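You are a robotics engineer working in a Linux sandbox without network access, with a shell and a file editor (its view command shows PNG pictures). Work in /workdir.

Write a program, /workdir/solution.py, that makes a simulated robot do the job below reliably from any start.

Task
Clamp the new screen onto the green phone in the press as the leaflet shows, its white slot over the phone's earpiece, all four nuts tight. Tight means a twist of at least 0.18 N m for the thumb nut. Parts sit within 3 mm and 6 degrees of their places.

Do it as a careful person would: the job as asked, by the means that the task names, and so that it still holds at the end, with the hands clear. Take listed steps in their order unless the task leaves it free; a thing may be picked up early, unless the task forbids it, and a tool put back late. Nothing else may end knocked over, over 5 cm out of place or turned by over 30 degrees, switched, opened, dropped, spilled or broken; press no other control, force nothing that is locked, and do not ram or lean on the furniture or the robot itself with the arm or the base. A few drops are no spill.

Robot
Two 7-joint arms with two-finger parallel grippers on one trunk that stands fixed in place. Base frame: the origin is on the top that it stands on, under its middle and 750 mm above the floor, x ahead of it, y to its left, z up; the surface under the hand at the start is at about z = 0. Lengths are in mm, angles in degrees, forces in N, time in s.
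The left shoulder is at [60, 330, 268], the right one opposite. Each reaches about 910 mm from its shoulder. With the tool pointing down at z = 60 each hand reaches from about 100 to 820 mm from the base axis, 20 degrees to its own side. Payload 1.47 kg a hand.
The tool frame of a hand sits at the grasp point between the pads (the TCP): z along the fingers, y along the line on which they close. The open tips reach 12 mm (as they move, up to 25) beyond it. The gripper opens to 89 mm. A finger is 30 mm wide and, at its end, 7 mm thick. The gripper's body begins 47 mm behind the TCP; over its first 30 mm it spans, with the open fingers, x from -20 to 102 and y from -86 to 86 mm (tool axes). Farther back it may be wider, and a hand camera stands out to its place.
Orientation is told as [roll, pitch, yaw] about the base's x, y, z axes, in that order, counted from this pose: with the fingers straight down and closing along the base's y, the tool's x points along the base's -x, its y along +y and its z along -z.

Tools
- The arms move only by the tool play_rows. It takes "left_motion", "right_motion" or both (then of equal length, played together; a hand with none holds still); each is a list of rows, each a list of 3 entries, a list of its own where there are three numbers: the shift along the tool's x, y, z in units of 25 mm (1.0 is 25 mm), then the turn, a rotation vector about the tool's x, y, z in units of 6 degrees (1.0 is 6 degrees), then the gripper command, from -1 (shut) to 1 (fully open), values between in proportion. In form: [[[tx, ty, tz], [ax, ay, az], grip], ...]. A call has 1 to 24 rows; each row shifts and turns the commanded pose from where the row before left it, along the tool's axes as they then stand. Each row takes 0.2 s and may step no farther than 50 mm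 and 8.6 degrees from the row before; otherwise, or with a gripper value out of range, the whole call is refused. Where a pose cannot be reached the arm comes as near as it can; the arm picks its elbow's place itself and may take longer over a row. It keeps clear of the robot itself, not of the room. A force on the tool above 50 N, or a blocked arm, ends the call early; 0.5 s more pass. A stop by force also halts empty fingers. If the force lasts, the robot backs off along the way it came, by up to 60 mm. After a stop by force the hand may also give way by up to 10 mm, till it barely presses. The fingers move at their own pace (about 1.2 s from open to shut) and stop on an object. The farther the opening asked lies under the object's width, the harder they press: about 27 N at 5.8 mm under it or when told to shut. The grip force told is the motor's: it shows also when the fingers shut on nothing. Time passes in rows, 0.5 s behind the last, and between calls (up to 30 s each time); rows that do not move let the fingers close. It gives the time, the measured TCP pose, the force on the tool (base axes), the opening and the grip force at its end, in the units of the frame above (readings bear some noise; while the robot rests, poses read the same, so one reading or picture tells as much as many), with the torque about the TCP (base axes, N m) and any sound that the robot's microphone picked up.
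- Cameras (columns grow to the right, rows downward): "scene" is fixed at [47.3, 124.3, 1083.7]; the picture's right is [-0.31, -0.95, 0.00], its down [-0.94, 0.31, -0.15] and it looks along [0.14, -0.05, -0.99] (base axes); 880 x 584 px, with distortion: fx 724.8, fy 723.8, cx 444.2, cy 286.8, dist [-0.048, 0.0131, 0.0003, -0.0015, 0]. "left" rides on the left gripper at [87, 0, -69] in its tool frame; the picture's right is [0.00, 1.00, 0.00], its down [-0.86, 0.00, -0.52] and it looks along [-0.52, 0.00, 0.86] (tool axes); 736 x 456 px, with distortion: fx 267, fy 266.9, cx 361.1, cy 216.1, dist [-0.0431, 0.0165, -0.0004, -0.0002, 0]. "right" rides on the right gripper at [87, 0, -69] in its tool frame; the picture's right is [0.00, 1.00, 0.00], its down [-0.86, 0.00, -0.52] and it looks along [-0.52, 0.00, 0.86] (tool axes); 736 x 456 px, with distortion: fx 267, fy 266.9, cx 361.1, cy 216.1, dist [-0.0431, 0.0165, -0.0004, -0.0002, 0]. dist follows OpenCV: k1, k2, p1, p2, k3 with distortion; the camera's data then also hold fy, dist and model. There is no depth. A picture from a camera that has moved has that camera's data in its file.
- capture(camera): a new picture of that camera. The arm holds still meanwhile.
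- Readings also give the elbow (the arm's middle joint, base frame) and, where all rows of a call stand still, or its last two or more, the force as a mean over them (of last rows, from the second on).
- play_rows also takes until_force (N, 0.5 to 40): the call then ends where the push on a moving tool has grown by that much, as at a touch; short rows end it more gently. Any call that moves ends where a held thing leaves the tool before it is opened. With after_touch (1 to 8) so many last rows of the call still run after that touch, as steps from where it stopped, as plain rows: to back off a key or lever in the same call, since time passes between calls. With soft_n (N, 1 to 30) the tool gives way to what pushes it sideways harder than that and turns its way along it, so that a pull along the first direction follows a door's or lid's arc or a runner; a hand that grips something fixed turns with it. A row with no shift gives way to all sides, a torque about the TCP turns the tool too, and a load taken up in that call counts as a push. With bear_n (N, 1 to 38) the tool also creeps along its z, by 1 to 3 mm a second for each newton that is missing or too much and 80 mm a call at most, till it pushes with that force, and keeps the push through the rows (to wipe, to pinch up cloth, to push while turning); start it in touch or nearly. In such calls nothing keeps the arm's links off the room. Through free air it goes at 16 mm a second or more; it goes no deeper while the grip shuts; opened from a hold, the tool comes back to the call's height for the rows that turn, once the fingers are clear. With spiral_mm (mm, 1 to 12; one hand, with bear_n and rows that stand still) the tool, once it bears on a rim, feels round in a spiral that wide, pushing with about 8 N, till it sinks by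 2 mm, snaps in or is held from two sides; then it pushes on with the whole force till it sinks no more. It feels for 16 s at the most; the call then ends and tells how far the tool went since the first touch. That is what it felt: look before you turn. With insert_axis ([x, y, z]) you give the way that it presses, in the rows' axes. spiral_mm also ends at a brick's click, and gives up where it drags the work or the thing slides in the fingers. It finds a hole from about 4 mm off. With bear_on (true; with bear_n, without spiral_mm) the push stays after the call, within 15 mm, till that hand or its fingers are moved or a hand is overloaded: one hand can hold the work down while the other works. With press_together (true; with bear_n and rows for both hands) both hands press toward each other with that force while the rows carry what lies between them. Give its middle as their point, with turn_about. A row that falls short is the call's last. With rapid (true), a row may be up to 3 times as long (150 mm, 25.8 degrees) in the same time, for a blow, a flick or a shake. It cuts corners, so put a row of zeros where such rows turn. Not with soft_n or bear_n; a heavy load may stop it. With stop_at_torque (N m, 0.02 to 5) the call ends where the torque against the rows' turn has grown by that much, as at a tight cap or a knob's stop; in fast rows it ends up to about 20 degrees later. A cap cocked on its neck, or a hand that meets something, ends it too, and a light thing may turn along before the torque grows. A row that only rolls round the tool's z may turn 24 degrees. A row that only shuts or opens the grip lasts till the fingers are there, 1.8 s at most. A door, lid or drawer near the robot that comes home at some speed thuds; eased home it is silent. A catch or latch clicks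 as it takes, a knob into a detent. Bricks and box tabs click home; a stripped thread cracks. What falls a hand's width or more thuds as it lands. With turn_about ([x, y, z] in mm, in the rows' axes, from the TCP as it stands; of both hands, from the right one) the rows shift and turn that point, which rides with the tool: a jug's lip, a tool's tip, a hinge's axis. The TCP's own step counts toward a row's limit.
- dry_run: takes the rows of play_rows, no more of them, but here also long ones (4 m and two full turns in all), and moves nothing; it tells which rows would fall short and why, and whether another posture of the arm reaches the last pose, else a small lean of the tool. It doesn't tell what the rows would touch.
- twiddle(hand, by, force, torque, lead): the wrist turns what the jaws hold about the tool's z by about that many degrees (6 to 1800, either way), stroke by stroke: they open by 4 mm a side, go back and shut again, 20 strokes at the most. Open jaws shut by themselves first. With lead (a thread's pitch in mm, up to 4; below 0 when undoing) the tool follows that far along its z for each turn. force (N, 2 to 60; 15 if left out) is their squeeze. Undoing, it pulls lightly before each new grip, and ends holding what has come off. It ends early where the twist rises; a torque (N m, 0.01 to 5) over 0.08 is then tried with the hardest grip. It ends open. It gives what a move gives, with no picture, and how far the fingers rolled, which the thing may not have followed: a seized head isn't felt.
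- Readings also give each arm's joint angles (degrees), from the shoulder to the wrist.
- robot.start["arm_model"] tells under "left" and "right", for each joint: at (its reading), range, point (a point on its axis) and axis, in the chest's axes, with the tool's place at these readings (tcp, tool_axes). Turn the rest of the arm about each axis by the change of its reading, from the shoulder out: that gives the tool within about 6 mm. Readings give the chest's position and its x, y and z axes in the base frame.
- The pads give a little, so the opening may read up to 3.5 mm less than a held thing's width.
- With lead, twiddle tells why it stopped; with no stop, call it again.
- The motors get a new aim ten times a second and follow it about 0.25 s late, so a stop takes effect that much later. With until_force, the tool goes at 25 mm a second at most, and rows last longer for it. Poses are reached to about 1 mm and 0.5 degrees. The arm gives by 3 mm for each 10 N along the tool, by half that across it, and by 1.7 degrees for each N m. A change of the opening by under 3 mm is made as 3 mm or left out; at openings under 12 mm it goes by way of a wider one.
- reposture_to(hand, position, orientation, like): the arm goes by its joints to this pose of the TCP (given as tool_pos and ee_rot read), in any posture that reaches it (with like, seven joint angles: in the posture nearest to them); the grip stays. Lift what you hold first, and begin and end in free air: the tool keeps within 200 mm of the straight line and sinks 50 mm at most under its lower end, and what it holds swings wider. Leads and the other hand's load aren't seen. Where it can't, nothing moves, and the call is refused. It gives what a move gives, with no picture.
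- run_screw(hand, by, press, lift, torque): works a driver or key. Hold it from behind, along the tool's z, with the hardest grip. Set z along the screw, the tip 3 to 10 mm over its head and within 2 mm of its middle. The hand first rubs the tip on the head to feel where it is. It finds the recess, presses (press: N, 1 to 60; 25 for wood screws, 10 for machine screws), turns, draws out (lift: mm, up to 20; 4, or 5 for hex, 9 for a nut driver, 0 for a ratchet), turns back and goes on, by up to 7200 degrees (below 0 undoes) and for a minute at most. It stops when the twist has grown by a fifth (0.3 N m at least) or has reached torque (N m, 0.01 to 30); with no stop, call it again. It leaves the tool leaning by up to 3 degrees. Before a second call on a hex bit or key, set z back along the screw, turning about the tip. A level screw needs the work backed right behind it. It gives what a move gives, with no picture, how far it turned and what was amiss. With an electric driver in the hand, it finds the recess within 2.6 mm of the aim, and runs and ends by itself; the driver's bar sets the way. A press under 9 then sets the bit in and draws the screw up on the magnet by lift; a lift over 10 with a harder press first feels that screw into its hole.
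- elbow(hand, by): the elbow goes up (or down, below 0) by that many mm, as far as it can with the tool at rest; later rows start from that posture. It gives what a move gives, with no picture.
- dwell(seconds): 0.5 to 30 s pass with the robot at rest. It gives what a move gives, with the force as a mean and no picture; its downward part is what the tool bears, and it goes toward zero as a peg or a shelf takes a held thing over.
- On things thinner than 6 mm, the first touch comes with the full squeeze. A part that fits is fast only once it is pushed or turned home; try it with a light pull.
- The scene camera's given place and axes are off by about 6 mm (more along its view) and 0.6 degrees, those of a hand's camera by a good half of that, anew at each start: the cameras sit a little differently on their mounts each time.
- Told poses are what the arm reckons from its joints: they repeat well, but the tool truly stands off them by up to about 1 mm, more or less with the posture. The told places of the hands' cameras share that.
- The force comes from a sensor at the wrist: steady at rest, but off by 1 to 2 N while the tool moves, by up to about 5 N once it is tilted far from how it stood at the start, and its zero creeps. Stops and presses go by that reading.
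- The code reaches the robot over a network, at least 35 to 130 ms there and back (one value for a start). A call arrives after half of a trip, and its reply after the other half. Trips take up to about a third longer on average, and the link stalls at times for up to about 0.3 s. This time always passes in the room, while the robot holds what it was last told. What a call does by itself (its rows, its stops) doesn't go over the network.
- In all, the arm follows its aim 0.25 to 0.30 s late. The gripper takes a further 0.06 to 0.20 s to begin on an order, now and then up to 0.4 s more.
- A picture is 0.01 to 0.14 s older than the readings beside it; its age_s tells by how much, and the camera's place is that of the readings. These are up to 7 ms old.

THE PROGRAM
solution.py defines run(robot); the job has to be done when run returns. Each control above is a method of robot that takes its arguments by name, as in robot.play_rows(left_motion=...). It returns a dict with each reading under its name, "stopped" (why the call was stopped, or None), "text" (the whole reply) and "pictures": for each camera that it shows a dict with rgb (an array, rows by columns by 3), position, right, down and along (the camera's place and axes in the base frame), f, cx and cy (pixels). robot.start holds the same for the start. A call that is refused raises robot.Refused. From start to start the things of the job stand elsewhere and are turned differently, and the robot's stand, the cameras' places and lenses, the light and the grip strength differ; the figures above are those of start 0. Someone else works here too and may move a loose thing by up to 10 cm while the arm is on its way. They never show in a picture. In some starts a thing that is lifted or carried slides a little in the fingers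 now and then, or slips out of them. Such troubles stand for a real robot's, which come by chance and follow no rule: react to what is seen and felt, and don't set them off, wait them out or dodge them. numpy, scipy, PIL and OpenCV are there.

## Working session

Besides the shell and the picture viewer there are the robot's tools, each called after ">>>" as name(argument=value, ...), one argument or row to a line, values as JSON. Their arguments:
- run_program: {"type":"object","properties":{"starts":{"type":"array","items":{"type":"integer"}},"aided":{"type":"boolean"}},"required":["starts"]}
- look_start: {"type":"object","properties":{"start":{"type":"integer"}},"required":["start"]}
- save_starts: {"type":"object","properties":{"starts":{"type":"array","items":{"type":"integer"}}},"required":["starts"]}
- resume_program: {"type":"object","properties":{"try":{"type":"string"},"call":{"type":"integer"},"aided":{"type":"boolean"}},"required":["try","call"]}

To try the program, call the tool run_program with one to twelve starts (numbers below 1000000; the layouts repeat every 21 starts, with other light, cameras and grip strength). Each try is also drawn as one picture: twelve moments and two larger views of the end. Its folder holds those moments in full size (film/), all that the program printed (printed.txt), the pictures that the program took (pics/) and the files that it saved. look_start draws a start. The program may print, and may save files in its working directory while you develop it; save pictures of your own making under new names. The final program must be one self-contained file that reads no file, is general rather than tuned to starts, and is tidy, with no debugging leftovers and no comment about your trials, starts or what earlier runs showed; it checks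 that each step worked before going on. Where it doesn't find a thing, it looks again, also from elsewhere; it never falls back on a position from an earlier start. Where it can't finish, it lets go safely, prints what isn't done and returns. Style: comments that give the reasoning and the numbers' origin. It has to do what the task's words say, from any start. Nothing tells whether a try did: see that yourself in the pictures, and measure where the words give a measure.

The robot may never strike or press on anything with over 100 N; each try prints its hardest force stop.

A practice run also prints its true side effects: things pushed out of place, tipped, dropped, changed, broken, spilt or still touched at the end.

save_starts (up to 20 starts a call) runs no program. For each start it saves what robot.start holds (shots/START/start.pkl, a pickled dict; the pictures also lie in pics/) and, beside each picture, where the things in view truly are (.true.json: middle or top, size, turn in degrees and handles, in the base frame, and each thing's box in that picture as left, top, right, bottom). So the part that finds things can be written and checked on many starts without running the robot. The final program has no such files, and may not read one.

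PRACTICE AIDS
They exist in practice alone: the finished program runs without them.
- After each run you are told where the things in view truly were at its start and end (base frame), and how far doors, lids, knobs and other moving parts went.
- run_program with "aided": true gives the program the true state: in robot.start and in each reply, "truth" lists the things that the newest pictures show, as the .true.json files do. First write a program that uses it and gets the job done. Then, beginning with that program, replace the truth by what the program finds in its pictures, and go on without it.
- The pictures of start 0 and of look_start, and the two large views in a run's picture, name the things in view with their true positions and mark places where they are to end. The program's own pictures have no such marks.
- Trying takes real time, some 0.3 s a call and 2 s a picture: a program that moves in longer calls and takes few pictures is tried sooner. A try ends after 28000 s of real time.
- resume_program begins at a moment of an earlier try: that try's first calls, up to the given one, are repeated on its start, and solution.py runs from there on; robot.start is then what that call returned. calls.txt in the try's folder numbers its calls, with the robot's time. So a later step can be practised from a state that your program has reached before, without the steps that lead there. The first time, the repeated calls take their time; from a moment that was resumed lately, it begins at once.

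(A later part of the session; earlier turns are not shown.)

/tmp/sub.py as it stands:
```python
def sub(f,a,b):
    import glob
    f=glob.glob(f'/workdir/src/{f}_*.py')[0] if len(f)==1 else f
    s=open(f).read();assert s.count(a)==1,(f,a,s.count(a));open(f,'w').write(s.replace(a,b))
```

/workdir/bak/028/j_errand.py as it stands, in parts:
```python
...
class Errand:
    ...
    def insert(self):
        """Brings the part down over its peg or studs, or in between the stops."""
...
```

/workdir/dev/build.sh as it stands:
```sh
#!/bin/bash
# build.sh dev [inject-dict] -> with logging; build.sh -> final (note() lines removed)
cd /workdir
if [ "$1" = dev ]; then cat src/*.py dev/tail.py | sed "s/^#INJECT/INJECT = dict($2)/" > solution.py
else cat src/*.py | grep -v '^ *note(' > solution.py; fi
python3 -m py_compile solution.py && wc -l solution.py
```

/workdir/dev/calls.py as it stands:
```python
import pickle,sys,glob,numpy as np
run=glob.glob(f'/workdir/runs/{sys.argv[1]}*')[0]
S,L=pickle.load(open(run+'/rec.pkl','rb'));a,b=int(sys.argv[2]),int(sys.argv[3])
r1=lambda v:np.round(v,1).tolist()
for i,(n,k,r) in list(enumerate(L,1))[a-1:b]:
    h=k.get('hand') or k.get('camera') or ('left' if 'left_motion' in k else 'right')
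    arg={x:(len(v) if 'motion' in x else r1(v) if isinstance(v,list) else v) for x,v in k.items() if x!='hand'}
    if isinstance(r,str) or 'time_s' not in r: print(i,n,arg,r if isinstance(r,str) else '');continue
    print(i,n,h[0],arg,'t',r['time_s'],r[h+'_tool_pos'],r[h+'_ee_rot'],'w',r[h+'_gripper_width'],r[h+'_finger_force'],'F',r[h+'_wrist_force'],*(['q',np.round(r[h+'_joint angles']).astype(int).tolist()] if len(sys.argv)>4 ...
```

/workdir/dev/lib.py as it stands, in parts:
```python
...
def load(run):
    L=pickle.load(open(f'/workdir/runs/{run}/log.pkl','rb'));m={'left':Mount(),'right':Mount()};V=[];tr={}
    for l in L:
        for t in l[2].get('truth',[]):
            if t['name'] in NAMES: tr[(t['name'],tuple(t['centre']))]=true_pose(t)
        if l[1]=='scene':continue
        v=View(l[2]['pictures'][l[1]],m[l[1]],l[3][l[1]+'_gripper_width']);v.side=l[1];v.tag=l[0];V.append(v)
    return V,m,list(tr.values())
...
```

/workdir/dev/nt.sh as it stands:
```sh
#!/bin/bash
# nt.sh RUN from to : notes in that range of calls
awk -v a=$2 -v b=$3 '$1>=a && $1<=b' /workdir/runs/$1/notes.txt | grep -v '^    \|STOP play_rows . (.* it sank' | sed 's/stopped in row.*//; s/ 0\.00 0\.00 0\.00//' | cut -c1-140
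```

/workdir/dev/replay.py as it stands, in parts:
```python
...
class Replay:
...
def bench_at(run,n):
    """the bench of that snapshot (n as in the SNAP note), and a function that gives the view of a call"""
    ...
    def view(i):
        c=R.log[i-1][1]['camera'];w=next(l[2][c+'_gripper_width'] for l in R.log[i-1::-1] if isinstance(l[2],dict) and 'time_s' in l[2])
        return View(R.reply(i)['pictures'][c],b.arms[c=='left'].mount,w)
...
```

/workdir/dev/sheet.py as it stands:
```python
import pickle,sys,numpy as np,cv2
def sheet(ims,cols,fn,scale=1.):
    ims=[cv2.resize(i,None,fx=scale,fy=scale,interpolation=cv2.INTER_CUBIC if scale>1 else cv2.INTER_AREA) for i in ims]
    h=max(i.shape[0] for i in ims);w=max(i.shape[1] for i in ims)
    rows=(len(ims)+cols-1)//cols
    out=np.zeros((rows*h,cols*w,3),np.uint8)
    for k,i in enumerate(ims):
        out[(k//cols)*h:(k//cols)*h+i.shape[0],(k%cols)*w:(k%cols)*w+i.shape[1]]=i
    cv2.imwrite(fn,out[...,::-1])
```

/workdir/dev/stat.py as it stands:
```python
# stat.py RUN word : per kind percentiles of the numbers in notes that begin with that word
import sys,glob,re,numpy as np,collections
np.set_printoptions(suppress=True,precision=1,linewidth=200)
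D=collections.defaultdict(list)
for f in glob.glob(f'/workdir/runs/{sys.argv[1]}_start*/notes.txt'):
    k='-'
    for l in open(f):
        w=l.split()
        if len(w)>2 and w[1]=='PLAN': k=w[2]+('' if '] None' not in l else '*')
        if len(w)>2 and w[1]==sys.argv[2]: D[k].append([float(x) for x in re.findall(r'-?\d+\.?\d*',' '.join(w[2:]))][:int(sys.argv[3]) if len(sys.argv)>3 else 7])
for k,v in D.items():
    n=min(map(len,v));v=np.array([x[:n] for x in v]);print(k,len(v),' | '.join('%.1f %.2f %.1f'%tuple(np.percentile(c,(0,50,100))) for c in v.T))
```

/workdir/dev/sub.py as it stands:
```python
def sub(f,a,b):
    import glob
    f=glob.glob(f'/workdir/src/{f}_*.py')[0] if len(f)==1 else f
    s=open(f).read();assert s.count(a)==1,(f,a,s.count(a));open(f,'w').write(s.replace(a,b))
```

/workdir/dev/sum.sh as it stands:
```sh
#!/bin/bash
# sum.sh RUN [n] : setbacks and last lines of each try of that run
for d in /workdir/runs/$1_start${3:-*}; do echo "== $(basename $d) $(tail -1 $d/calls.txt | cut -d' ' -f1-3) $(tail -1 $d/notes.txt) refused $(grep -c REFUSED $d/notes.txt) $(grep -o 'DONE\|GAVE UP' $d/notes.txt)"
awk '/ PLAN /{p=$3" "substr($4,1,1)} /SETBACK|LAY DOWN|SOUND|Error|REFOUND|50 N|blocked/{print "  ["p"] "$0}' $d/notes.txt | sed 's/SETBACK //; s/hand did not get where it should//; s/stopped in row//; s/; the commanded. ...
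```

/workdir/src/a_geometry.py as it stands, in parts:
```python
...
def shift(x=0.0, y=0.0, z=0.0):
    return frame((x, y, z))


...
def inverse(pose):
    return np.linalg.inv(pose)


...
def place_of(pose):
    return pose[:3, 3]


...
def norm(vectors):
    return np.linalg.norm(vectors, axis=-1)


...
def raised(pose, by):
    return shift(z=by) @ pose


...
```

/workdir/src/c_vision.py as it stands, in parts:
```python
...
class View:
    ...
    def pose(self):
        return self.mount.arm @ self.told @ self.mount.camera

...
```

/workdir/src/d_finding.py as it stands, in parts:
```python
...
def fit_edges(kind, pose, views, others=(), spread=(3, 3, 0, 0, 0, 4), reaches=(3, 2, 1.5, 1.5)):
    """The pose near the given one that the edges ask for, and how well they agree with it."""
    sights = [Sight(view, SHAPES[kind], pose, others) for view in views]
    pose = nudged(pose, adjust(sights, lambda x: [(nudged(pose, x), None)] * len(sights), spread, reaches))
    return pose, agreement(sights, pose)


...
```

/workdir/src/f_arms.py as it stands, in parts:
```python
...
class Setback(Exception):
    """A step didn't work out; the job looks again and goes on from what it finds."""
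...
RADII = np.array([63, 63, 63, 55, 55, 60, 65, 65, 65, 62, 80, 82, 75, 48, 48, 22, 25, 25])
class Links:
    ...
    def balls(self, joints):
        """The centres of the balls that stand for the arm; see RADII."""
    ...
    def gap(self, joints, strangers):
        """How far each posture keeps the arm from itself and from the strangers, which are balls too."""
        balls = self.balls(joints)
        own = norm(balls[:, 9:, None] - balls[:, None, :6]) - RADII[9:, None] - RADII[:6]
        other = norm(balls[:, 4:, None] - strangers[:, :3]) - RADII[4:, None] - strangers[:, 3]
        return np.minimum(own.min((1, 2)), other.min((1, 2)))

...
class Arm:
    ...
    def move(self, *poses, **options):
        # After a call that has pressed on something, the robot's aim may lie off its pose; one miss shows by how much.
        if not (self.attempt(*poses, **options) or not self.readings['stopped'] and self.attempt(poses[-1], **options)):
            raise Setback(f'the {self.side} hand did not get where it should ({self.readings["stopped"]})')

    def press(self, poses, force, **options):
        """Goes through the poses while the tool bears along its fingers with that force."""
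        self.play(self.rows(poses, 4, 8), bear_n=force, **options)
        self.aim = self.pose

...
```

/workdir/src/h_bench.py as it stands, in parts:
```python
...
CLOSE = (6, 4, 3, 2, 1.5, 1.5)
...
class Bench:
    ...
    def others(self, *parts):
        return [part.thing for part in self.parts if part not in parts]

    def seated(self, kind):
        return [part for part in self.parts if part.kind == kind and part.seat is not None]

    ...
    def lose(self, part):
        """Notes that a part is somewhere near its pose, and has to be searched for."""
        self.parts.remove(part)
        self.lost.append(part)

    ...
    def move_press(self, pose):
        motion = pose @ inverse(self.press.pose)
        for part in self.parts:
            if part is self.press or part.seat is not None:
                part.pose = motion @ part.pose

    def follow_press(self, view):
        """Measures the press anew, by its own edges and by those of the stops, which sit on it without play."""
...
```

```bash
cd /workdir; dev/sum.sh 036 30; python3 dev/stat.py 036 follow 5; python3 dev/stat.py 036 settled 8; grep -h settled runs/036*/notes.txt; ls runs/036_start210; cat runs/036_start210/printed.txt
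```

```text
== 036_start210 621 1641.8 s cpu 57 refused 0 DONE
  [phone l] 203 the left  ( 7 : the held thing left the tool; the com
  [phone l] 210 REFOUND phone [381 428 12.8] 5.1 None 0.57 []
  [screen l] 250 the screen is not where it was
  [screen l] 257 REFOUND screen [354 373 12.0] 0.00 None 0.81 []
  [nut l] 560 a nut is not on its stud
  [nut l] 567 REFOUND nut [359 275 54] 0.00 3 0.83 []
== 036_start212 652 1747.6 s cpu 60 refused 22 DONE
  [stop r] 136 there is no free way for the right hand
  [stop r] 143 the stop is not where it was
  [stop r] 219 REFOUND stop [129 239 0.00] 0.00 None 0.86 []
  [stop r] 229 there is no free way for the right hand
  [stop r] 238 there is no free way for the right hand
  [nut l] 585 LAY DOWN [418 444 0.00]
  [nut l] 589 the nut has slid in the fingers
  [nut l] 596 REFOUND nut [416 446 0.00] 0.00 None 0.83 []
== 036_start213 611 1577.9 s cpu 51 refused 0 DONE
  [bar l] 267 the left  ( 8 : the held thing left the tool; the com
  [bar l] 274 REFOUND bar [336 140 0.00] 0.00 None 0.88 []
== 036_start214 592 1561.1 s cpu 51 refused 0 DONE
stop 48 -0.7 -0.04 0.8 | -0.5 -0.01 0.6 | -1.0 -0.07 0.7 | 0.5 0.82 0.9 | 0.0 0.00 3.9
stop* 29 -0.6 0.00 1.0 | -1.0 0.02 1.5 | -0.7 -0.05 0.4 | 0.1 0.88 1.0 | -0.7 0.88 5.5
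pad 12 -0.7 0.11 0.4 | -0.8 0.24 1.3 | -0.2 -0.04 0.2 | 0.6 0.80 1.0 | 0.0 0.00 0.0
phone 19 -0.7 0.03 0.5 | -0.3 0.06 1.2 | -0.3 -0.03 0.2 | 0.7 0.83 0.9 | 0.0 0.00 3.1
screen 13 -0.6 0.09 0.8 | -0.7 -0.02 0.3 | -7.0 0.03 0.3 | 0.4 0.78 1.0 | 0.0 0.00 3.7
plate 12 -0.4 -0.07 0.3 | -0.6 -0.03 0.3 | -0.5 -0.04 0.1 | 0.5 0.81 0.9 | 0.0 0.00 0.0
bar* 11 -0.5 -0.17 0.2 | -0.3 -0.04 0.1 | -0.2 -0.05 0.1 | 0.7 0.89 1.0 | 0.0 0.00 0.0
bar 24 -0.5 -0.02 1.0 | -0.5 0.04 0.4 | -0.3 -0.02 0.1 | 0.7 0.86 1.0 | 0.0 0.00 0.0
washer 48 -0.9 -0.06 0.4 | -0.5 -0.04 0.9 | 0.0 0.00 0.0 | 0.7 0.81 0.9 | 0.0 0.00 0.0
nut 51 -0.7 -0.07 0.8 | -0.8 0.06 1.0 | 0.0 0.00 0.0 | 0.7 0.89 1.0 | 0.0 0.00 0.0
nut* 6 -0.1 0.02 0.7 | -1.0 0.05 0.5 | 0.0 0.00 0.0 | 0.7 0.86 1.0 | 0.0 0.00 0.0
phone* 6 -0.8 -0.33 0.5 | -1.0 -0.25 0.7 | -0.1 0.00 0.2 | 0.5 0.77 0.8 | -0.0 0.00 1.1
pad* 3 0.0 0.37 0.8 | -1.1 -0.22 -0.0 | -0.2 -0.05 0.0 | 0.8 0.95 0.9 | 0.0 0.00 0.0
screen 4 -0.2 0.15 1.0 | -0.3 -0.04 0.2 | -0.0 0.39 0.9 | -0.0 0.01 0.1 | -0.3 0.04 0.4 | -0.3 -0.10 0.1 | 0.8 0.85 1.0 | 1.2 3.15 3.5
285 settled [-0.20 -0.26 -0.01 -0.00 0.37 -0.03] 0.83 1.2
347 settled [1.0 0.18 0.94 -0.02 0.01 0.14] 1.0 3.0
236 settled [0.33 0.18 0.69 0.03 0.07 -0.26] 0.88 3.5
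284 settled [-0.03 -0.29 0.10 0.10 -0.30 -0.17] 0.83 3.3
calls.txt
film
film.png
notes.txt
pics
printed.txt
rec.pkl
snaps.pkl
solution.py
The screen is clamped on the phone, and all four nuts are tight.
```

View /workdir/runs/036_start210/film.png

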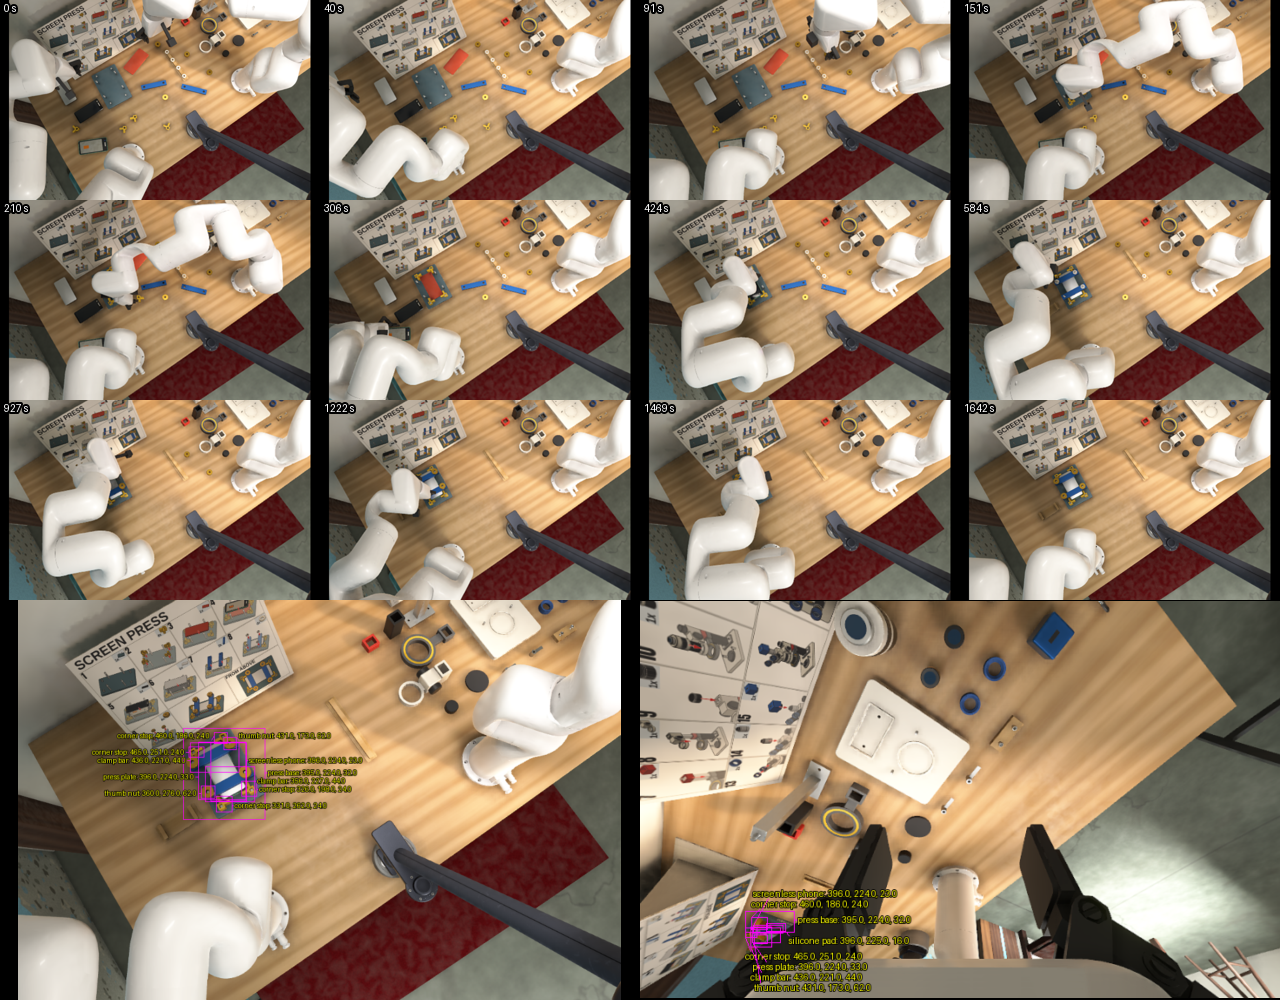

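```bash
cd /workdir; dev/nt.sh 036_start212 105 262 | grep -v SNAP | cut -c1-150; dev/nt.sh 036_start212 572 590; echo; dev/nt.sh 036_start210 552 570
```

```text
105 follow [-0.53 -0.15 -0.05] 0.90 2.4
108 follow [-0.50 0.10 0.07] 0.81 0
110 grip 0.00 [-0.10 -0.10 0.40]
111 follow [-0.50 0.32 0.37] 0.74 0
113 held [-0.05 -0.08 -0.03 -0.84 0.40 -0.08] 0.79
113 press [0.48 -0.16 0.44] 0.20 0.75
115 held [-0.08 -0.00 0.03 -0.25 0.55 -0.11] 0.79
115 press [-0.10 0.32 0.04] 0.19 0.68
117 down [0.19 0.09 10.8] [-0.30 -0.20 0.30] True
118 spiral [0.15 0.07 0.28] 
119 down [0.35 -0.06 0.07] [-0.40 0.00 0.60] True
122 press [0.02 0.07 -0.06] 0.07 0.78
122 placed [0.00 -0.27 -0.31 0.04 -0.00 0.13] 0.92
122 PLAN stop right [156 287 0.00] None 5.3 15.0 15.0 [74 42 3.8 93 17.7 42 96]
128 REFUSED reposture_to it found no way there; nothing moved
131 REFUSED reposture_to it found no way there; nothing moved
134 REFUSED reposture_to it found no way there; nothing moved
136 SETBACK there is no free way for the right hand
136 PLAN stop right [156 287 0.00] None 5.7 30 30 [67 42 8.2 96 37 41 77]
139 follow [-0.24 0.26 -0.05] 0.94 5.5
142 follow [-0.03 -0.64 0.26] 0.15 0
143 SETBACK the stop is not where it was
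145 REFUSED reposture_to it found no way there; nothing moved
149 REFUSED reposture_to it found no way there; nothing moved
154 REFUSED reposture_to it found no way there; nothing moved
158 REFUSED reposture_to it found no way there; nothing moved
161 REFUSED reposture_to it found no way there; nothing moved
165 REFUSED reposture_to it found no way there; nothing moved
168 REFUSED reposture_to it found no way there; nothing moved
171 REFUSED reposture_to it found no way there; nothing moved
174 REFUSED reposture_to it found no way there; nothing moved
201 sightings [0.86 128 239 0.00 0.00] [0.00 332 378 13.5 0.00]
206 REFUSED reposture_to it found no way there; nothing moved
209 REFUSED reposture_to it found no way there; nothing moved
212 REFUSED reposture_to it found no way there; nothing moved
215 REFUSED reposture_to it found no way there; nothing moved
219 sightings [0.86 129 239 0.00 0.00] [0.01 332 377 13.4 0.00]
219 REFOUND stop [129 239 0.00] 0.00 None 0.86 []
219 PLAN stop right [129 239 0.00] None 3.3 15.0 15.0 [80 29 1.2 117 15.8 21 141]
221 REFUSED reposture_to it found no way there; nothing moved
224 REFUSED reposture_to it found no way there; nothing moved
227 REFUSED reposture_to it found no way there; nothing moved
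229 SETBACK there is no free way for the right hand
229 PLAN stop right [129 239 0.00] None 4.9 15.0 15.0 [81 30 1.2 116 15.8 21 141]
230 REFUSED reposture_to it found no way there; nothing moved
233 REFUSED reposture_to it found no way there; nothing moved
236 REFUSED reposture_to it found no way there; nothing moved
238 SETBACK there is no free way for the right hand
238 PLAN stop left [129 239 0.00] None 5.3 30 30 [83 -19.9 -26 174 -19.1 56 1.1]
245 follow [0.71 -0.27 -0.20] 0.84 4.6
248 follow [-0.25 -0.08 0.24] 0.81 0
250 grip 0.00 [-0.30 -0.10 0.40]
252 down [-0.71 -0.87 0.19] [-0.20 0.10 0.80] True
255 follow [-0.28 0.47 -0.06] 0.98 3.8
255 PLAN stop left [337 165 0.00] 0 2.5 0.00 0.00 [29 -1.8 1.0 158 0.07 24 150]
259 follow [-0.22 0.45 -0.22] 0.82 3.2
262 follow [0.48 -0.14 0.50] 0.84 0
575 follow [0.21 -0.09 0.00] 0.76 0.00
578 follow [0.03 0.12 0.00] 0.83 0
580 grip -1.1 [0.60 0.20 0.50]
581 follow [0.11 0.40 0.00] 0.88 0
584 held [-3.3 -0.49 -1.3 -1.4 3.6 0.02] 0.68
585 LAY DOWN [418 444 0.00]
589 SETBACK the nut has slid in the fingers
589 SNAP 567

555 press [0.79 -0.65 -0.14] -1.1 0.65
555 NUT 1 [-0.00 -0.06] 55 0.89
557 STOP twiddle the twist at the wrist rose to the torque asked for
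557 twiddle 376 59 the twist at the wrist rose to the torque asked for
558 SNAP 558
560 press [0.01 1.2 0.17] -1.1 0.60
560 NUT 3 [1.3 0.75] 54 0.31
560 SETBACK a nut is not on its stud
560 SNAP 560
567 sightings [0.83 359 275 54 0.00] [0.76 359 275 54 0.00] [0.76 359 275 55 0.00]
567 REFOUND nut [359 275 54] 0.00 3 0.83 []
567 SNAP 567
570 press [-0.00 -1.1 -0.31] -0.60 0.73
570 NUT 0 [-0.22 0.21] 53 0.87
```

```bash
cd /workdir/dev; export OMP_NUM_THREADS=1; sed -n 1,60p lib.py | cut -c1-170; python3 calls.py 036_start212 122 137 | cut -c1-230
```

```text
import glob,pickle,sys,os
sys.path.insert(0,'/workdir/dev')
from sheet import sheet
def source(): return ''.join(open(f).read() for f in sorted(glob.glob('/workdir/src/*.py')))
import numpy as np
np.set_printoptions(suppress=True,linewidth=200,precision=2)
def note(*a): pass
def truth(*a): pass
exec(source(),globals())
NAMES={'press base':'press','corner stop':'stop','silicone pad':'pad','screenless phone':'phone','new screen':'screen','press plate':'plate','clamp bar':'bar','thick wash
def true_pose(t):
    k=NAMES[t['name']];c=t['centre'];T=upright(c[0],c[1],t['yaw'],t['foot_top_z'][0])
    if k=='stop':T=T@shift(8,8)
    if k=='bar':T=T@turn(z=90)
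    return k,T
def load(run):
    L=pickle.load(open(f'/workdir/runs/{run}/log.pkl','rb'));m={'left':Mount(),'right':Mount()};V=[];tr={}
    for l in L:
        for t in l[2].get('truth',[]):
            if t['name'] in NAMES: tr[(t['name'],tuple(t['centre']))]=true_pose(t)
        if l[1]=='scene':continue
        v=View(l[2]['pictures'][l[1]],m[l[1]],l[3][l[1]+'_gripper_width']);v.side=l[1];v.tag=l[0];V.append(v)
    return V,m,list(tr.values())
SURVEYS=sorted([os.path.basename(d) for d in glob.glob('/workdir/runs/01[01]_start*')],key=lambda s:int(s.split('start')[1])%21)
def draw(v,items,scale=2,crop=True,pad=10,size=None):
    """items: list of base-frame point arrays"""
    im=cv2.resize(v.rgb,None,fx=scale,fy=scale,interpolation=cv2.INTER_CUBIC);al=[]
    for P in items:
        uv=(v.pixels(P)+.5)*scale-.5;al.append(uv)
        for u in uv: cv2.circle(im,(int(u[0]*16),int(u[1]*16)),14,(255,0,255),-1,cv2.LINE_AA,4)
    if crop:
        uv=np.concatenate(al);lo=np.maximum(uv.min(0)-pad*scale,0).astype(int);hi=(uv.max(0)+pad*scale).astype(int);im=im[lo[1]:hi[1],lo[0]:hi[0]]
    if size: f=size/max(im.shape[:2]);im=cv2.resize(im,None,fx=f,fy=f,interpolation=cv2.INTER_AREA)
    return np.ascontiguousarray(im)
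def start_truth(s):
    import json;tr={}
    for f in glob.glob(f'/workdir/shots/{s}/**/*.true.json',recursive=True):
        d=json.load(open(f));d=d if isinstance(d,list) else d.get('things',d)
        for t in d:
            if t['name'] in NAMES: tr[(t['name'],tuple(t['centre']))]=true_pose(t)
    return list(tr.values())
def loadcal(run):
    V,m,tr=load(run);c,p=pickle.load(open('/workdir/dev/cal.pkl','rb'))[run]
    for h in m: m[h].camera,m[h].arm=c[h];m[h].known=True
    return V,m,p
def loadfound(run):
    V,m,tr=load(run);c,p=pickle.load(open('/workdir/dev/found.pkl','rb'))[run]
    for h in m: m[h].camera,m[h].arm,m[h].wood=c[h];m[h].known=True
    return V,m,p
def u8(a): return (np.clip(a,0,1)*255).astype(np.uint8)
122 capture {'camera': 'left'} 
123 reposture_to l {'position': [320.0, 700.7, 340.3], 'orientation': [-0.0, 0.0, -124.9], 'like': [-54.9, -5.2, 0.0, 104.3, 0.0, 80.9, 0.1]} t 226.3 [319.3, 701.2, 340.3] [0.1, 0.0, -124.9] w 41.9 0.1 F [-0.3, -0.3, 0.0] 
124 play_rows r {'right_motion': 1} t 228.5 [321.9, -701.2, 341.0] [0.2, 0.1, 125.1] w 46.1 0.1 F [-0.8, 0.5, -0.1] 
125 reposture_to r {'position': [257.2, -609.0, 341.4], 'orientation': [0.2, -0.1, 125.1], 'like': [-54.2, -26.8, -0.4, 124.0, -0.3, 82.9, 0.5]} t 230.0 [256.7, -608.9, 341.5] [0.2, 0.1, 125.1] w 46.1 0.2 F [-0.2, 0.3, -0.3] 
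126 reposture_to r {'position': [401.1, -345.2, 340.5], 'orientation': [-4.6, -5.8, 136.6], 'like': [-0.0, -25.7, -5.8, 123.1, 4.8, 84.1, 38.0]} t 232.0 [401.1, -345.1, 340.3] [-4.6, -6.0, 136.6] w 46.1 0.1 F [-0.3, 0.5, -0.1] 
127 reposture_to r {'position': [280.1, -70.2, 340.6], 'orientation': [0.0, -15.0, 147.6], 'like': [53.4, -24.7, -10.6, 122.6, 10.2, 85.4, 75.2]} t 234.0 [280.1, -69.8, 341.2] [0.0, -14.7, 147.5] w 46.1 0.0 F [-0.4, 0.5, -0.2] 
128 reposture_to {'position': [179.0, 279.6, 110.6], 'orientation': [0.0, -15.0, 147.6], 'like': [72.6, 33.0, 2.8, 93.1, 16.6, 50.5, 97.2]} it found no way there; nothing moved
129 play_rows r {'right_motion': 16} t 237.5 [207.5, 248.4, 150.9] [0.0, -14.4, 148.2] w 46.1 0.1 F [-0.2, 0.9, -0.5] 
130 play_rows r {'right_motion': 10} t 240.1 [279.3, -71.2, 339.4] [-0.3, -14.5, 148.2] w 46.1 0.0 F [-0.2, 0.9, -0.2] 
131 reposture_to {'position': [179.0, 279.6, 110.6], 'orientation': [0.0, -15.0, 147.6], 'like': [72.6, 33.0, 2.8, 93.2, 16.6, 50.5, 97.2]} it found no way there; nothing moved
132 play_rows r {'right_motion': 16} t 243.7 [208.7, 250.4, 148.1] [-0.1, -14.0, 148.2] w 46.1 0.1 F [-0.2, 0.5, -0.2] 
133 play_rows r {'right_motion': 10} t 246.3 [279.2, -71.2, 340.5] [-0.3, -14.2, 148.1] w 46.1 0.0 F [-0.4, 0.2, -0.2] 
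134 reposture_to {'position': [179.0, 279.6, 170.6], 'orientation': [0.0, -15.0, 147.6], 'like': [72.8, 28.7, 2.2, 89.8, 15.7, 58.0, 99.3]} it found no way there; nothing moved
135 play_rows r {'right_motion': 13} t 249.2 [211.1, 241.3, 203.4] [-0.2, -13.8, 147.9] w 46.1 0.0 F [-0.2, 0.6, -0.2] 
136 play_rows r {'right_motion': 9} t 251.8 [280.3, -71.4, 340.9] [-0.3, -13.9, 147.9] w 46.1 0.1 F [-0.6, 0.5, -0.4] 
137 reposture_to r {'position': [194.9, 269.4, 110.3], 'orientation': [0.0, -30.0, 147.6], 'like': [63.8, 32.0, 6.3, 97.6, 35.1, 49.8, 78.5]} t 254.6 [194.7, 270.0, 110.0] [0.2, -30.0, 147.7] w 46.1 0.1 F [-0.6, 0.6, -1.1] 
```

```bash
cd /workdir/dev; export OMP_NUM_THREADS=1; cat > t28.py <<'E'
from replay import *
ok={'left':[],'right':[]};bad={'left':[],'right':[]};b=None
for d in sorted(glob.glob('/workdir/runs/03[2-9]_start*')+glob.glob('/workdir/runs/02[7]_start*')):
    if not os.path.exists(d+'/rec.pkl'): continue
    st,log=pickle.load(open(d+'/rec.pkl','rb'))
    if 'arm_model' not in st: continue
    class R: start=st
    B=Bench(R);cur=st
    for n,k,r in log:
        if isinstance(r,dict) and 'time_s' in r and n!='dry_run': cur=r
        if n not in('reposture_to','play_rows'): continue
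        side=k.get('hand') or ('left' if 'left_motion' in k else 'right');a=B.arms[side=='left'];o=B.arms[side!='left']
        if abs(np.array(cur[o.side+'_joint angles'])-o.rest_posture[0])[:4].max()>4: continue
        if isinstance(r,str):
            if 'no way' in r: bad[side].append((a.links.balls(np.array([k['like']]))[0],a.links.gap(np.array([k['like']]),a.strangers)[0],d[-12:],k['position']))
        elif n=='reposture_to': ok[side].append(a.links.balls(np.array([r[side+'_joint angles']]))[0])
    b=B
pickle.dump((ok,bad),open('/tmp/gap.pkl','wb'))
for side in ok:
    o=b.arms[side!='left'];sh=o.links.shoulder;OK=np.array(ok[side]);print(side,len(OK),len(bad[side]),sh)
    for lat in (0,60):
      for s in (1,-1):
        c=sh+s*lat*np.array([np.cos(np.radians(55*o.outward-90)),np.sin(np.radians(55*o.outward-90)),0])
        g=lambda X:(norm(X[:,4:]-c)-RADII[4:]).min(1)
        print(lat,s,'ok',np.sort(g(OK))[:8].round(),'bad',np.unique(g(np.array([x[0] for x in bad[side]])).round()) if bad[side] else '')
    print({(x[2],tuple(np.round(x[3]).tolist()),round(x[1])) for x in bad[side]})
E
python3 t28.py
```

```text
left 1475 22 [  60.  -330.1  268.1]
0 1 ok [ 98. 106. 107. 107. 110. 112. 119. 120.] bad [106. 109. 111. 112. 130. 132. 133. 134.]
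0 -1 ok [ 98. 106. 107. 107. 110. 112. 119. 120.] bad [106. 109. 111. 112. 130. 132. 133. 134.]
60 1 ok [144. 154. 156. 156. 164. 166. 166. 167.] bad [158. 160. 162. 166. 183. 185. 186. 190. 192.]
60 -1 ok [58. 60. 67. 68. 68. 69. 70. 70.] bad [55. 64. 69. 71. 72. 76. 78. 79. 86.]
{('032_start138', (245.0, -349.0, 112.0), 14), ('033_start159', (245.0, -353.0, 111.0), 12), ('032_start138', (273.0, -331.0, 152.0), 37), ('035_start159', (244.0, -348.0, 110.0), 13), ('032_start138', (273.0, -329.0, 152.0), 38), ('035_start159', (129.0, -141.0, 150.0), 24), ('027_start138', (185.0, -164.0, 240.0), 26), ('035_start159', (129.0, -141.0, 170.0), 23), ('027_start138', (185.0, -164.0, 150.0), 34), ('033_start159', (243.0, -348.0, 111.0), 14)}
right 1198 83 [ 60.  329.9 268.1]
0 1 ok [103. 104. 106. 107. 108. 110. 110. 111.] bad [ 87.  95.  99. 100. 101. 103. 104. 105. 106. 107. 108. 110. 112. 113. 114. 116. 118. 119. 123. 124. 125. 127. 128. 133. 147.]
0 -1 ok [103. 104. 106. 107. 108. 110. 110. 111.] bad [ 87.  95.  99. 100. 101. 103. 104. 105. 106. 107. 108. 110. 112. 113. 114. 116. 118. 119. 123. 124. 125. 127. 128. 133. 147.]
60 1 ok [46. 48. 48. 48. 55. 55. 56. 65.] bad [35. 36. 41. 43. 45. 46. 47. 48. 50. 51. 52. 54. 55. 56. 57. 58. 60. 61. 62. 63. 66. 67. 69. 71. 72. 73. 75. 85. 92.]
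60 -1 ok [157. 158. 158. 159. 159. 159. 160. 162.] bad [143. 150. 154. 155. 156. 157. 159. 160. 162. 163. 164. 165. 166. 167. 168. 170. 171. 172. 173. 174. 176. 177. 180. 181. 182. 183. 186. 187. 205.]
{('027_start143', (210.0, 241.0, 111.0), 55), ('036_start212', (142.0, 220.0, 171.0), 11), ('027_start143', (210.0, 241.0, 241.0), 24), ('033_start149', (152.0, 233.0, 240.0), 9), ('027_start144', (171.0, 201.0, 110.0), 33), ('032_start146', (184.0, 272.0, 241.0), 17), ('033_start149', (218.0, 226.0, 151.0), 18), ('027_start146', (193.0, 291.0, 240.0), 16), ('027_start131', (194.0, 243.0, 110.0), 14), ('033_start149', (178.0, 280.0, 240.0), 8), ('033_start149', (217.0, 226.0, 151.0), 18), ('027_start139', (267.0, 325.0, 151.0), 35), ('027_start131', (195.0, 242.0, 240.0), -6), ('036_start212', (179.0, 280.0, 111.0), 18), ('027_start146', (185.0, 270.0, 240.0), 19), ('027_start144', (250.0, 340.0, 151.0), 21), ('033_start149', (227.0, 329.0, 111.0), 18), ('032_start146', (184.0, 272.0, 111.0), 27), ('027_start131', (194.0, 243.0, 240.0), -6), ('036_start212', (179.0, 280.0, 171.0), 7), ('036_start212', (142.0, 220.0, 111.0), 22), ('036_start212', (216.0, 227.0, 170.0), 16), ('036_start212', (141.0, 224.0, 111.0), 18), ('036_start212', (141.0, 224.0, 171.0), 8), ('032_start146', (187.0, 270.0, 241.0), 20), ('033_start149', (152.0, 233.0, 110.0), 21), ('033_start149', (217.0, 225.0, 151.0), 18), ('027_start146', (193.0, 291.0, 110.0), 28), ('033_start149', (218.0, 226.0, 241.0), 12), ('027_start146', (185.0, 270.0, 110.0), 29), ('027_start144', (250.0, 340.0, 150.0), 21), ('033_start149', (178.0, 280.0, 110.0), 18), ('036_start212', (188.0, 179.0, 151.0), 24), ('032_start146', (187.0, 270.0, 111.0), 31), ('036_start212', (189.0, 179.0, 152.0), 24), ('036_start212', (189.0, 179.0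, 172.0), 23), ('036_start212', (216.0, 227.0, 150.0), 17), ('027_start139', (267.0, 325.0, 241.0), 13), ('027_start144', (171.0, 201.0, 240.0), 5), ('027_start131', (195.0, 242.0, 110.0), 14)}
```

```bash
cd /workdir; python3 - <<'E'
import sys; sys.path.insert(0,'dev')
from sub import sub
sub('h','postures, strains = arm.links.postures(tools, arm.strangers)\n                costs','''# A view may be taken from farther off, so it needn't come as near to the other arm as a grasp may.
                postures, strains = arm.links.postures(tools, arm.strangers + (0, 0, 0, 25))
                costs''')
sub('k','(0.5, 0.5, 2, 0, 0, 0), CLOSE)','(1, 1, 2, 0, 0, 0), CLOSE)')
sub('k','''    if agree < 0.45:
        bench.lose(nut)''','''    if agree < 0.45 or norm(place_of(pose)[:2] - place_of(nut.pose)[:2]) > 3:
        bench.lose(nut)''')
sub('k','''    arm.move(nut.pose @ grip, step=5, until_force=6)''','''    arm.move(raised(pose, nut.pose[2, 3] - pose[2, 3]) @ grip, step=5, until_force=6)''')
E
cd dev; export OMP_NUM_THREADS=1; cat > t29.py <<'E'
from replay import *
for run in sys.argv[1:]:
  notes=open(f'/workdir/runs/{run}/notes.txt').read().split('\n');snap=None
  for l in notes:
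    w=l.split()
    if len(w)>2 and w[1]=='SNAP': snap=int(w[2])
    if len(w)>2 and w[1]=='NUT':
        n=int(w[0]);b,view,R=bench_at(run,snap);v=view(n);b.follow_press(v);out=[];nut=[p for p in b.seated('nut') if p.seat==int(w[2])][0]
        for sp in (.5,1,2):
            p,a=max((fit_edges('nut', raised(nut.pose, 54 + lift - nut.pose[2, 3]), [v], b.others(nut), (sp,sp, 2, 0, 0, 0), CLOSE) for lift in (0, 3, 6)), key=lambda fit: fit[1])
            d=inverse(v.tool)[:3,:3]@(place_of(p)-place_of(nut.pose));out.append('x%.1f y%.1f z%.1f a%.2f'%(d[0],d[1],p[2,3],a))
        print(n,w[2],' | '.join(out))
E
python3 t29.py 036_start210 036_start212
```

```text
540 0 x0.2 y0.4 z54.7 a0.81 | x1.0 y0.4 z55.8 a0.91 | x0.8 y0.4 z55.5 a0.89
547 2 x-0.2 y-0.5 z54.3 a0.89 | x-0.5 y-0.6 z53.8 a0.89 | x-0.8 y-0.6 z53.5 a0.91
555 1 x0.0 y0.1 z54.9 a0.89 | x0.6 y0.1 z55.9 a0.91 | x-0.7 y0.1 z53.9 a0.89
560 3 x0.0 y-1.5 z53.9 a0.31 | x-0.1 y-2.6 z53.7 a0.91 | x-0.1 y-2.6 z53.6 a0.91
570 0 x0.1 y-0.3 z53.2 a0.87 | x0.6 y-0.3 z54.0 a0.91 | x1.0 y-0.4 z54.5 a0.91
577 2 x0.1 y0.0 z53.1 a0.89 | x0.8 y0.0 z54.1 a0.91 | x1.3 y0.1 z54.7 a0.93
582 1 x-0.1 y0.5 z53.8 a0.91 | x-0.1 y0.5 z53.7 a0.91 | x-0.3 y0.5 z53.5 a0.91
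587 3 x-0.2 y0.4 z55.5 a0.91 | x-0.6 y0.4 z55.0 a0.93 | x-0.9 y0.5 z54.6 a0.93
594 0 x0.0 y0.3 z53.7 a0.78 | x1.2 y0.3 z55.2 a0.83 | x1.3 y0.3 z55.2 a0.83
601 2 x0.3 y-0.1 z54.1 a0.74 | x0.7 y-0.1 z54.7 a0.76 | x0.3 y-0.1 z53.9 a0.74
608 1 x0.2 y-0.4 z53.7 a0.74 | x0.5 y-0.4 z54.1 a0.74 | x1.0 y-0.5 z54.8 a0.80
615 3 x0.1 y-0.2 z53.2 a0.91 | x-0.3 y-0.2 z52.6 a0.89 | x0.4 y-0.2 z53.7 a0.91
623 0 x0.4 y0.2 z55.8 a0.76 | x-0.1 y0.5 z54.7 a0.80 | x0.9 y0.6 z56.1 a0.85
630 2 x0.2 y-0.0 z55.4 a0.78 | x1.1 y-0.1 z56.9 a0.81 | x0.9 y-0.0 z56.4 a0.81
637 1 x-0.2 y0.0 z55.7 a0.85 | x-0.7 y0.0 z55.1 a0.87 | x-1.2 y0.0 z54.5 a0.85
644 3 x0.1 y-0.4 z55.1 a0.78 | x-0.2 y-0.6 z54.4 a0.78 | x0.8 y-0.7 z56.0 a0.85
651 0 x-0.0 y0.4 z54.0 a0.81 | x0.1 y0.6 z54.0 a0.81 | x0.2 y0.7 z54.1 a0.83
658 2 x0.0 y-0.1 z53.8 a0.80 | x0.1 y-0.1 z53.9 a0.80 | x0.2 y-0.1 z54.0 a0.80
663 1 x-0.1 y0.2 z54.4 a0.85 | x0.3 y0.2 z55.2 a0.87 | x0.7 y0.2 z55.6 a0.91
670 3 x0.3 y-0.5 z54.0 a0.78 | x0.8 y-0.6 z54.7 a0.81 | x1.3 y-0.6 z55.5 a0.83
```

```bash
cd /workdir; python3 - <<'E'
import sys; sys.path.insert(0,'dev')
from sub import sub
sub('k','''    if agree < 0.45 or norm(place_of(pose)[:2] - place_of(nut.pose)[:2]) > 3:
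        bench.lose(nut)
        raise Setback('a nut is not on its stud')
''','''    aside = (place_of(pose) - place_of(nut.pose))[:2]
    if agree < 0.45 or norm(aside) > 5:
        bench.lose(nut)
        raise Setback('a nut is not on its stud')
    # Tightening drags the press about, and from this near the nut shows that more surely than the base does.
    if norm(aside) > 1.5:
        bench.move_press(shift(*aside) @ bench.press.pose)
''')
sub('k','''    arm.move(raised(pose, nut.pose[2, 3] - pose[2, 3]) @ grip, step=5, until_force=6)''','''    arm.move(nut.pose @ grip, step=5, until_force=6)''')
E
dev/build.sh dev
```

```text
2438 solution.py
```

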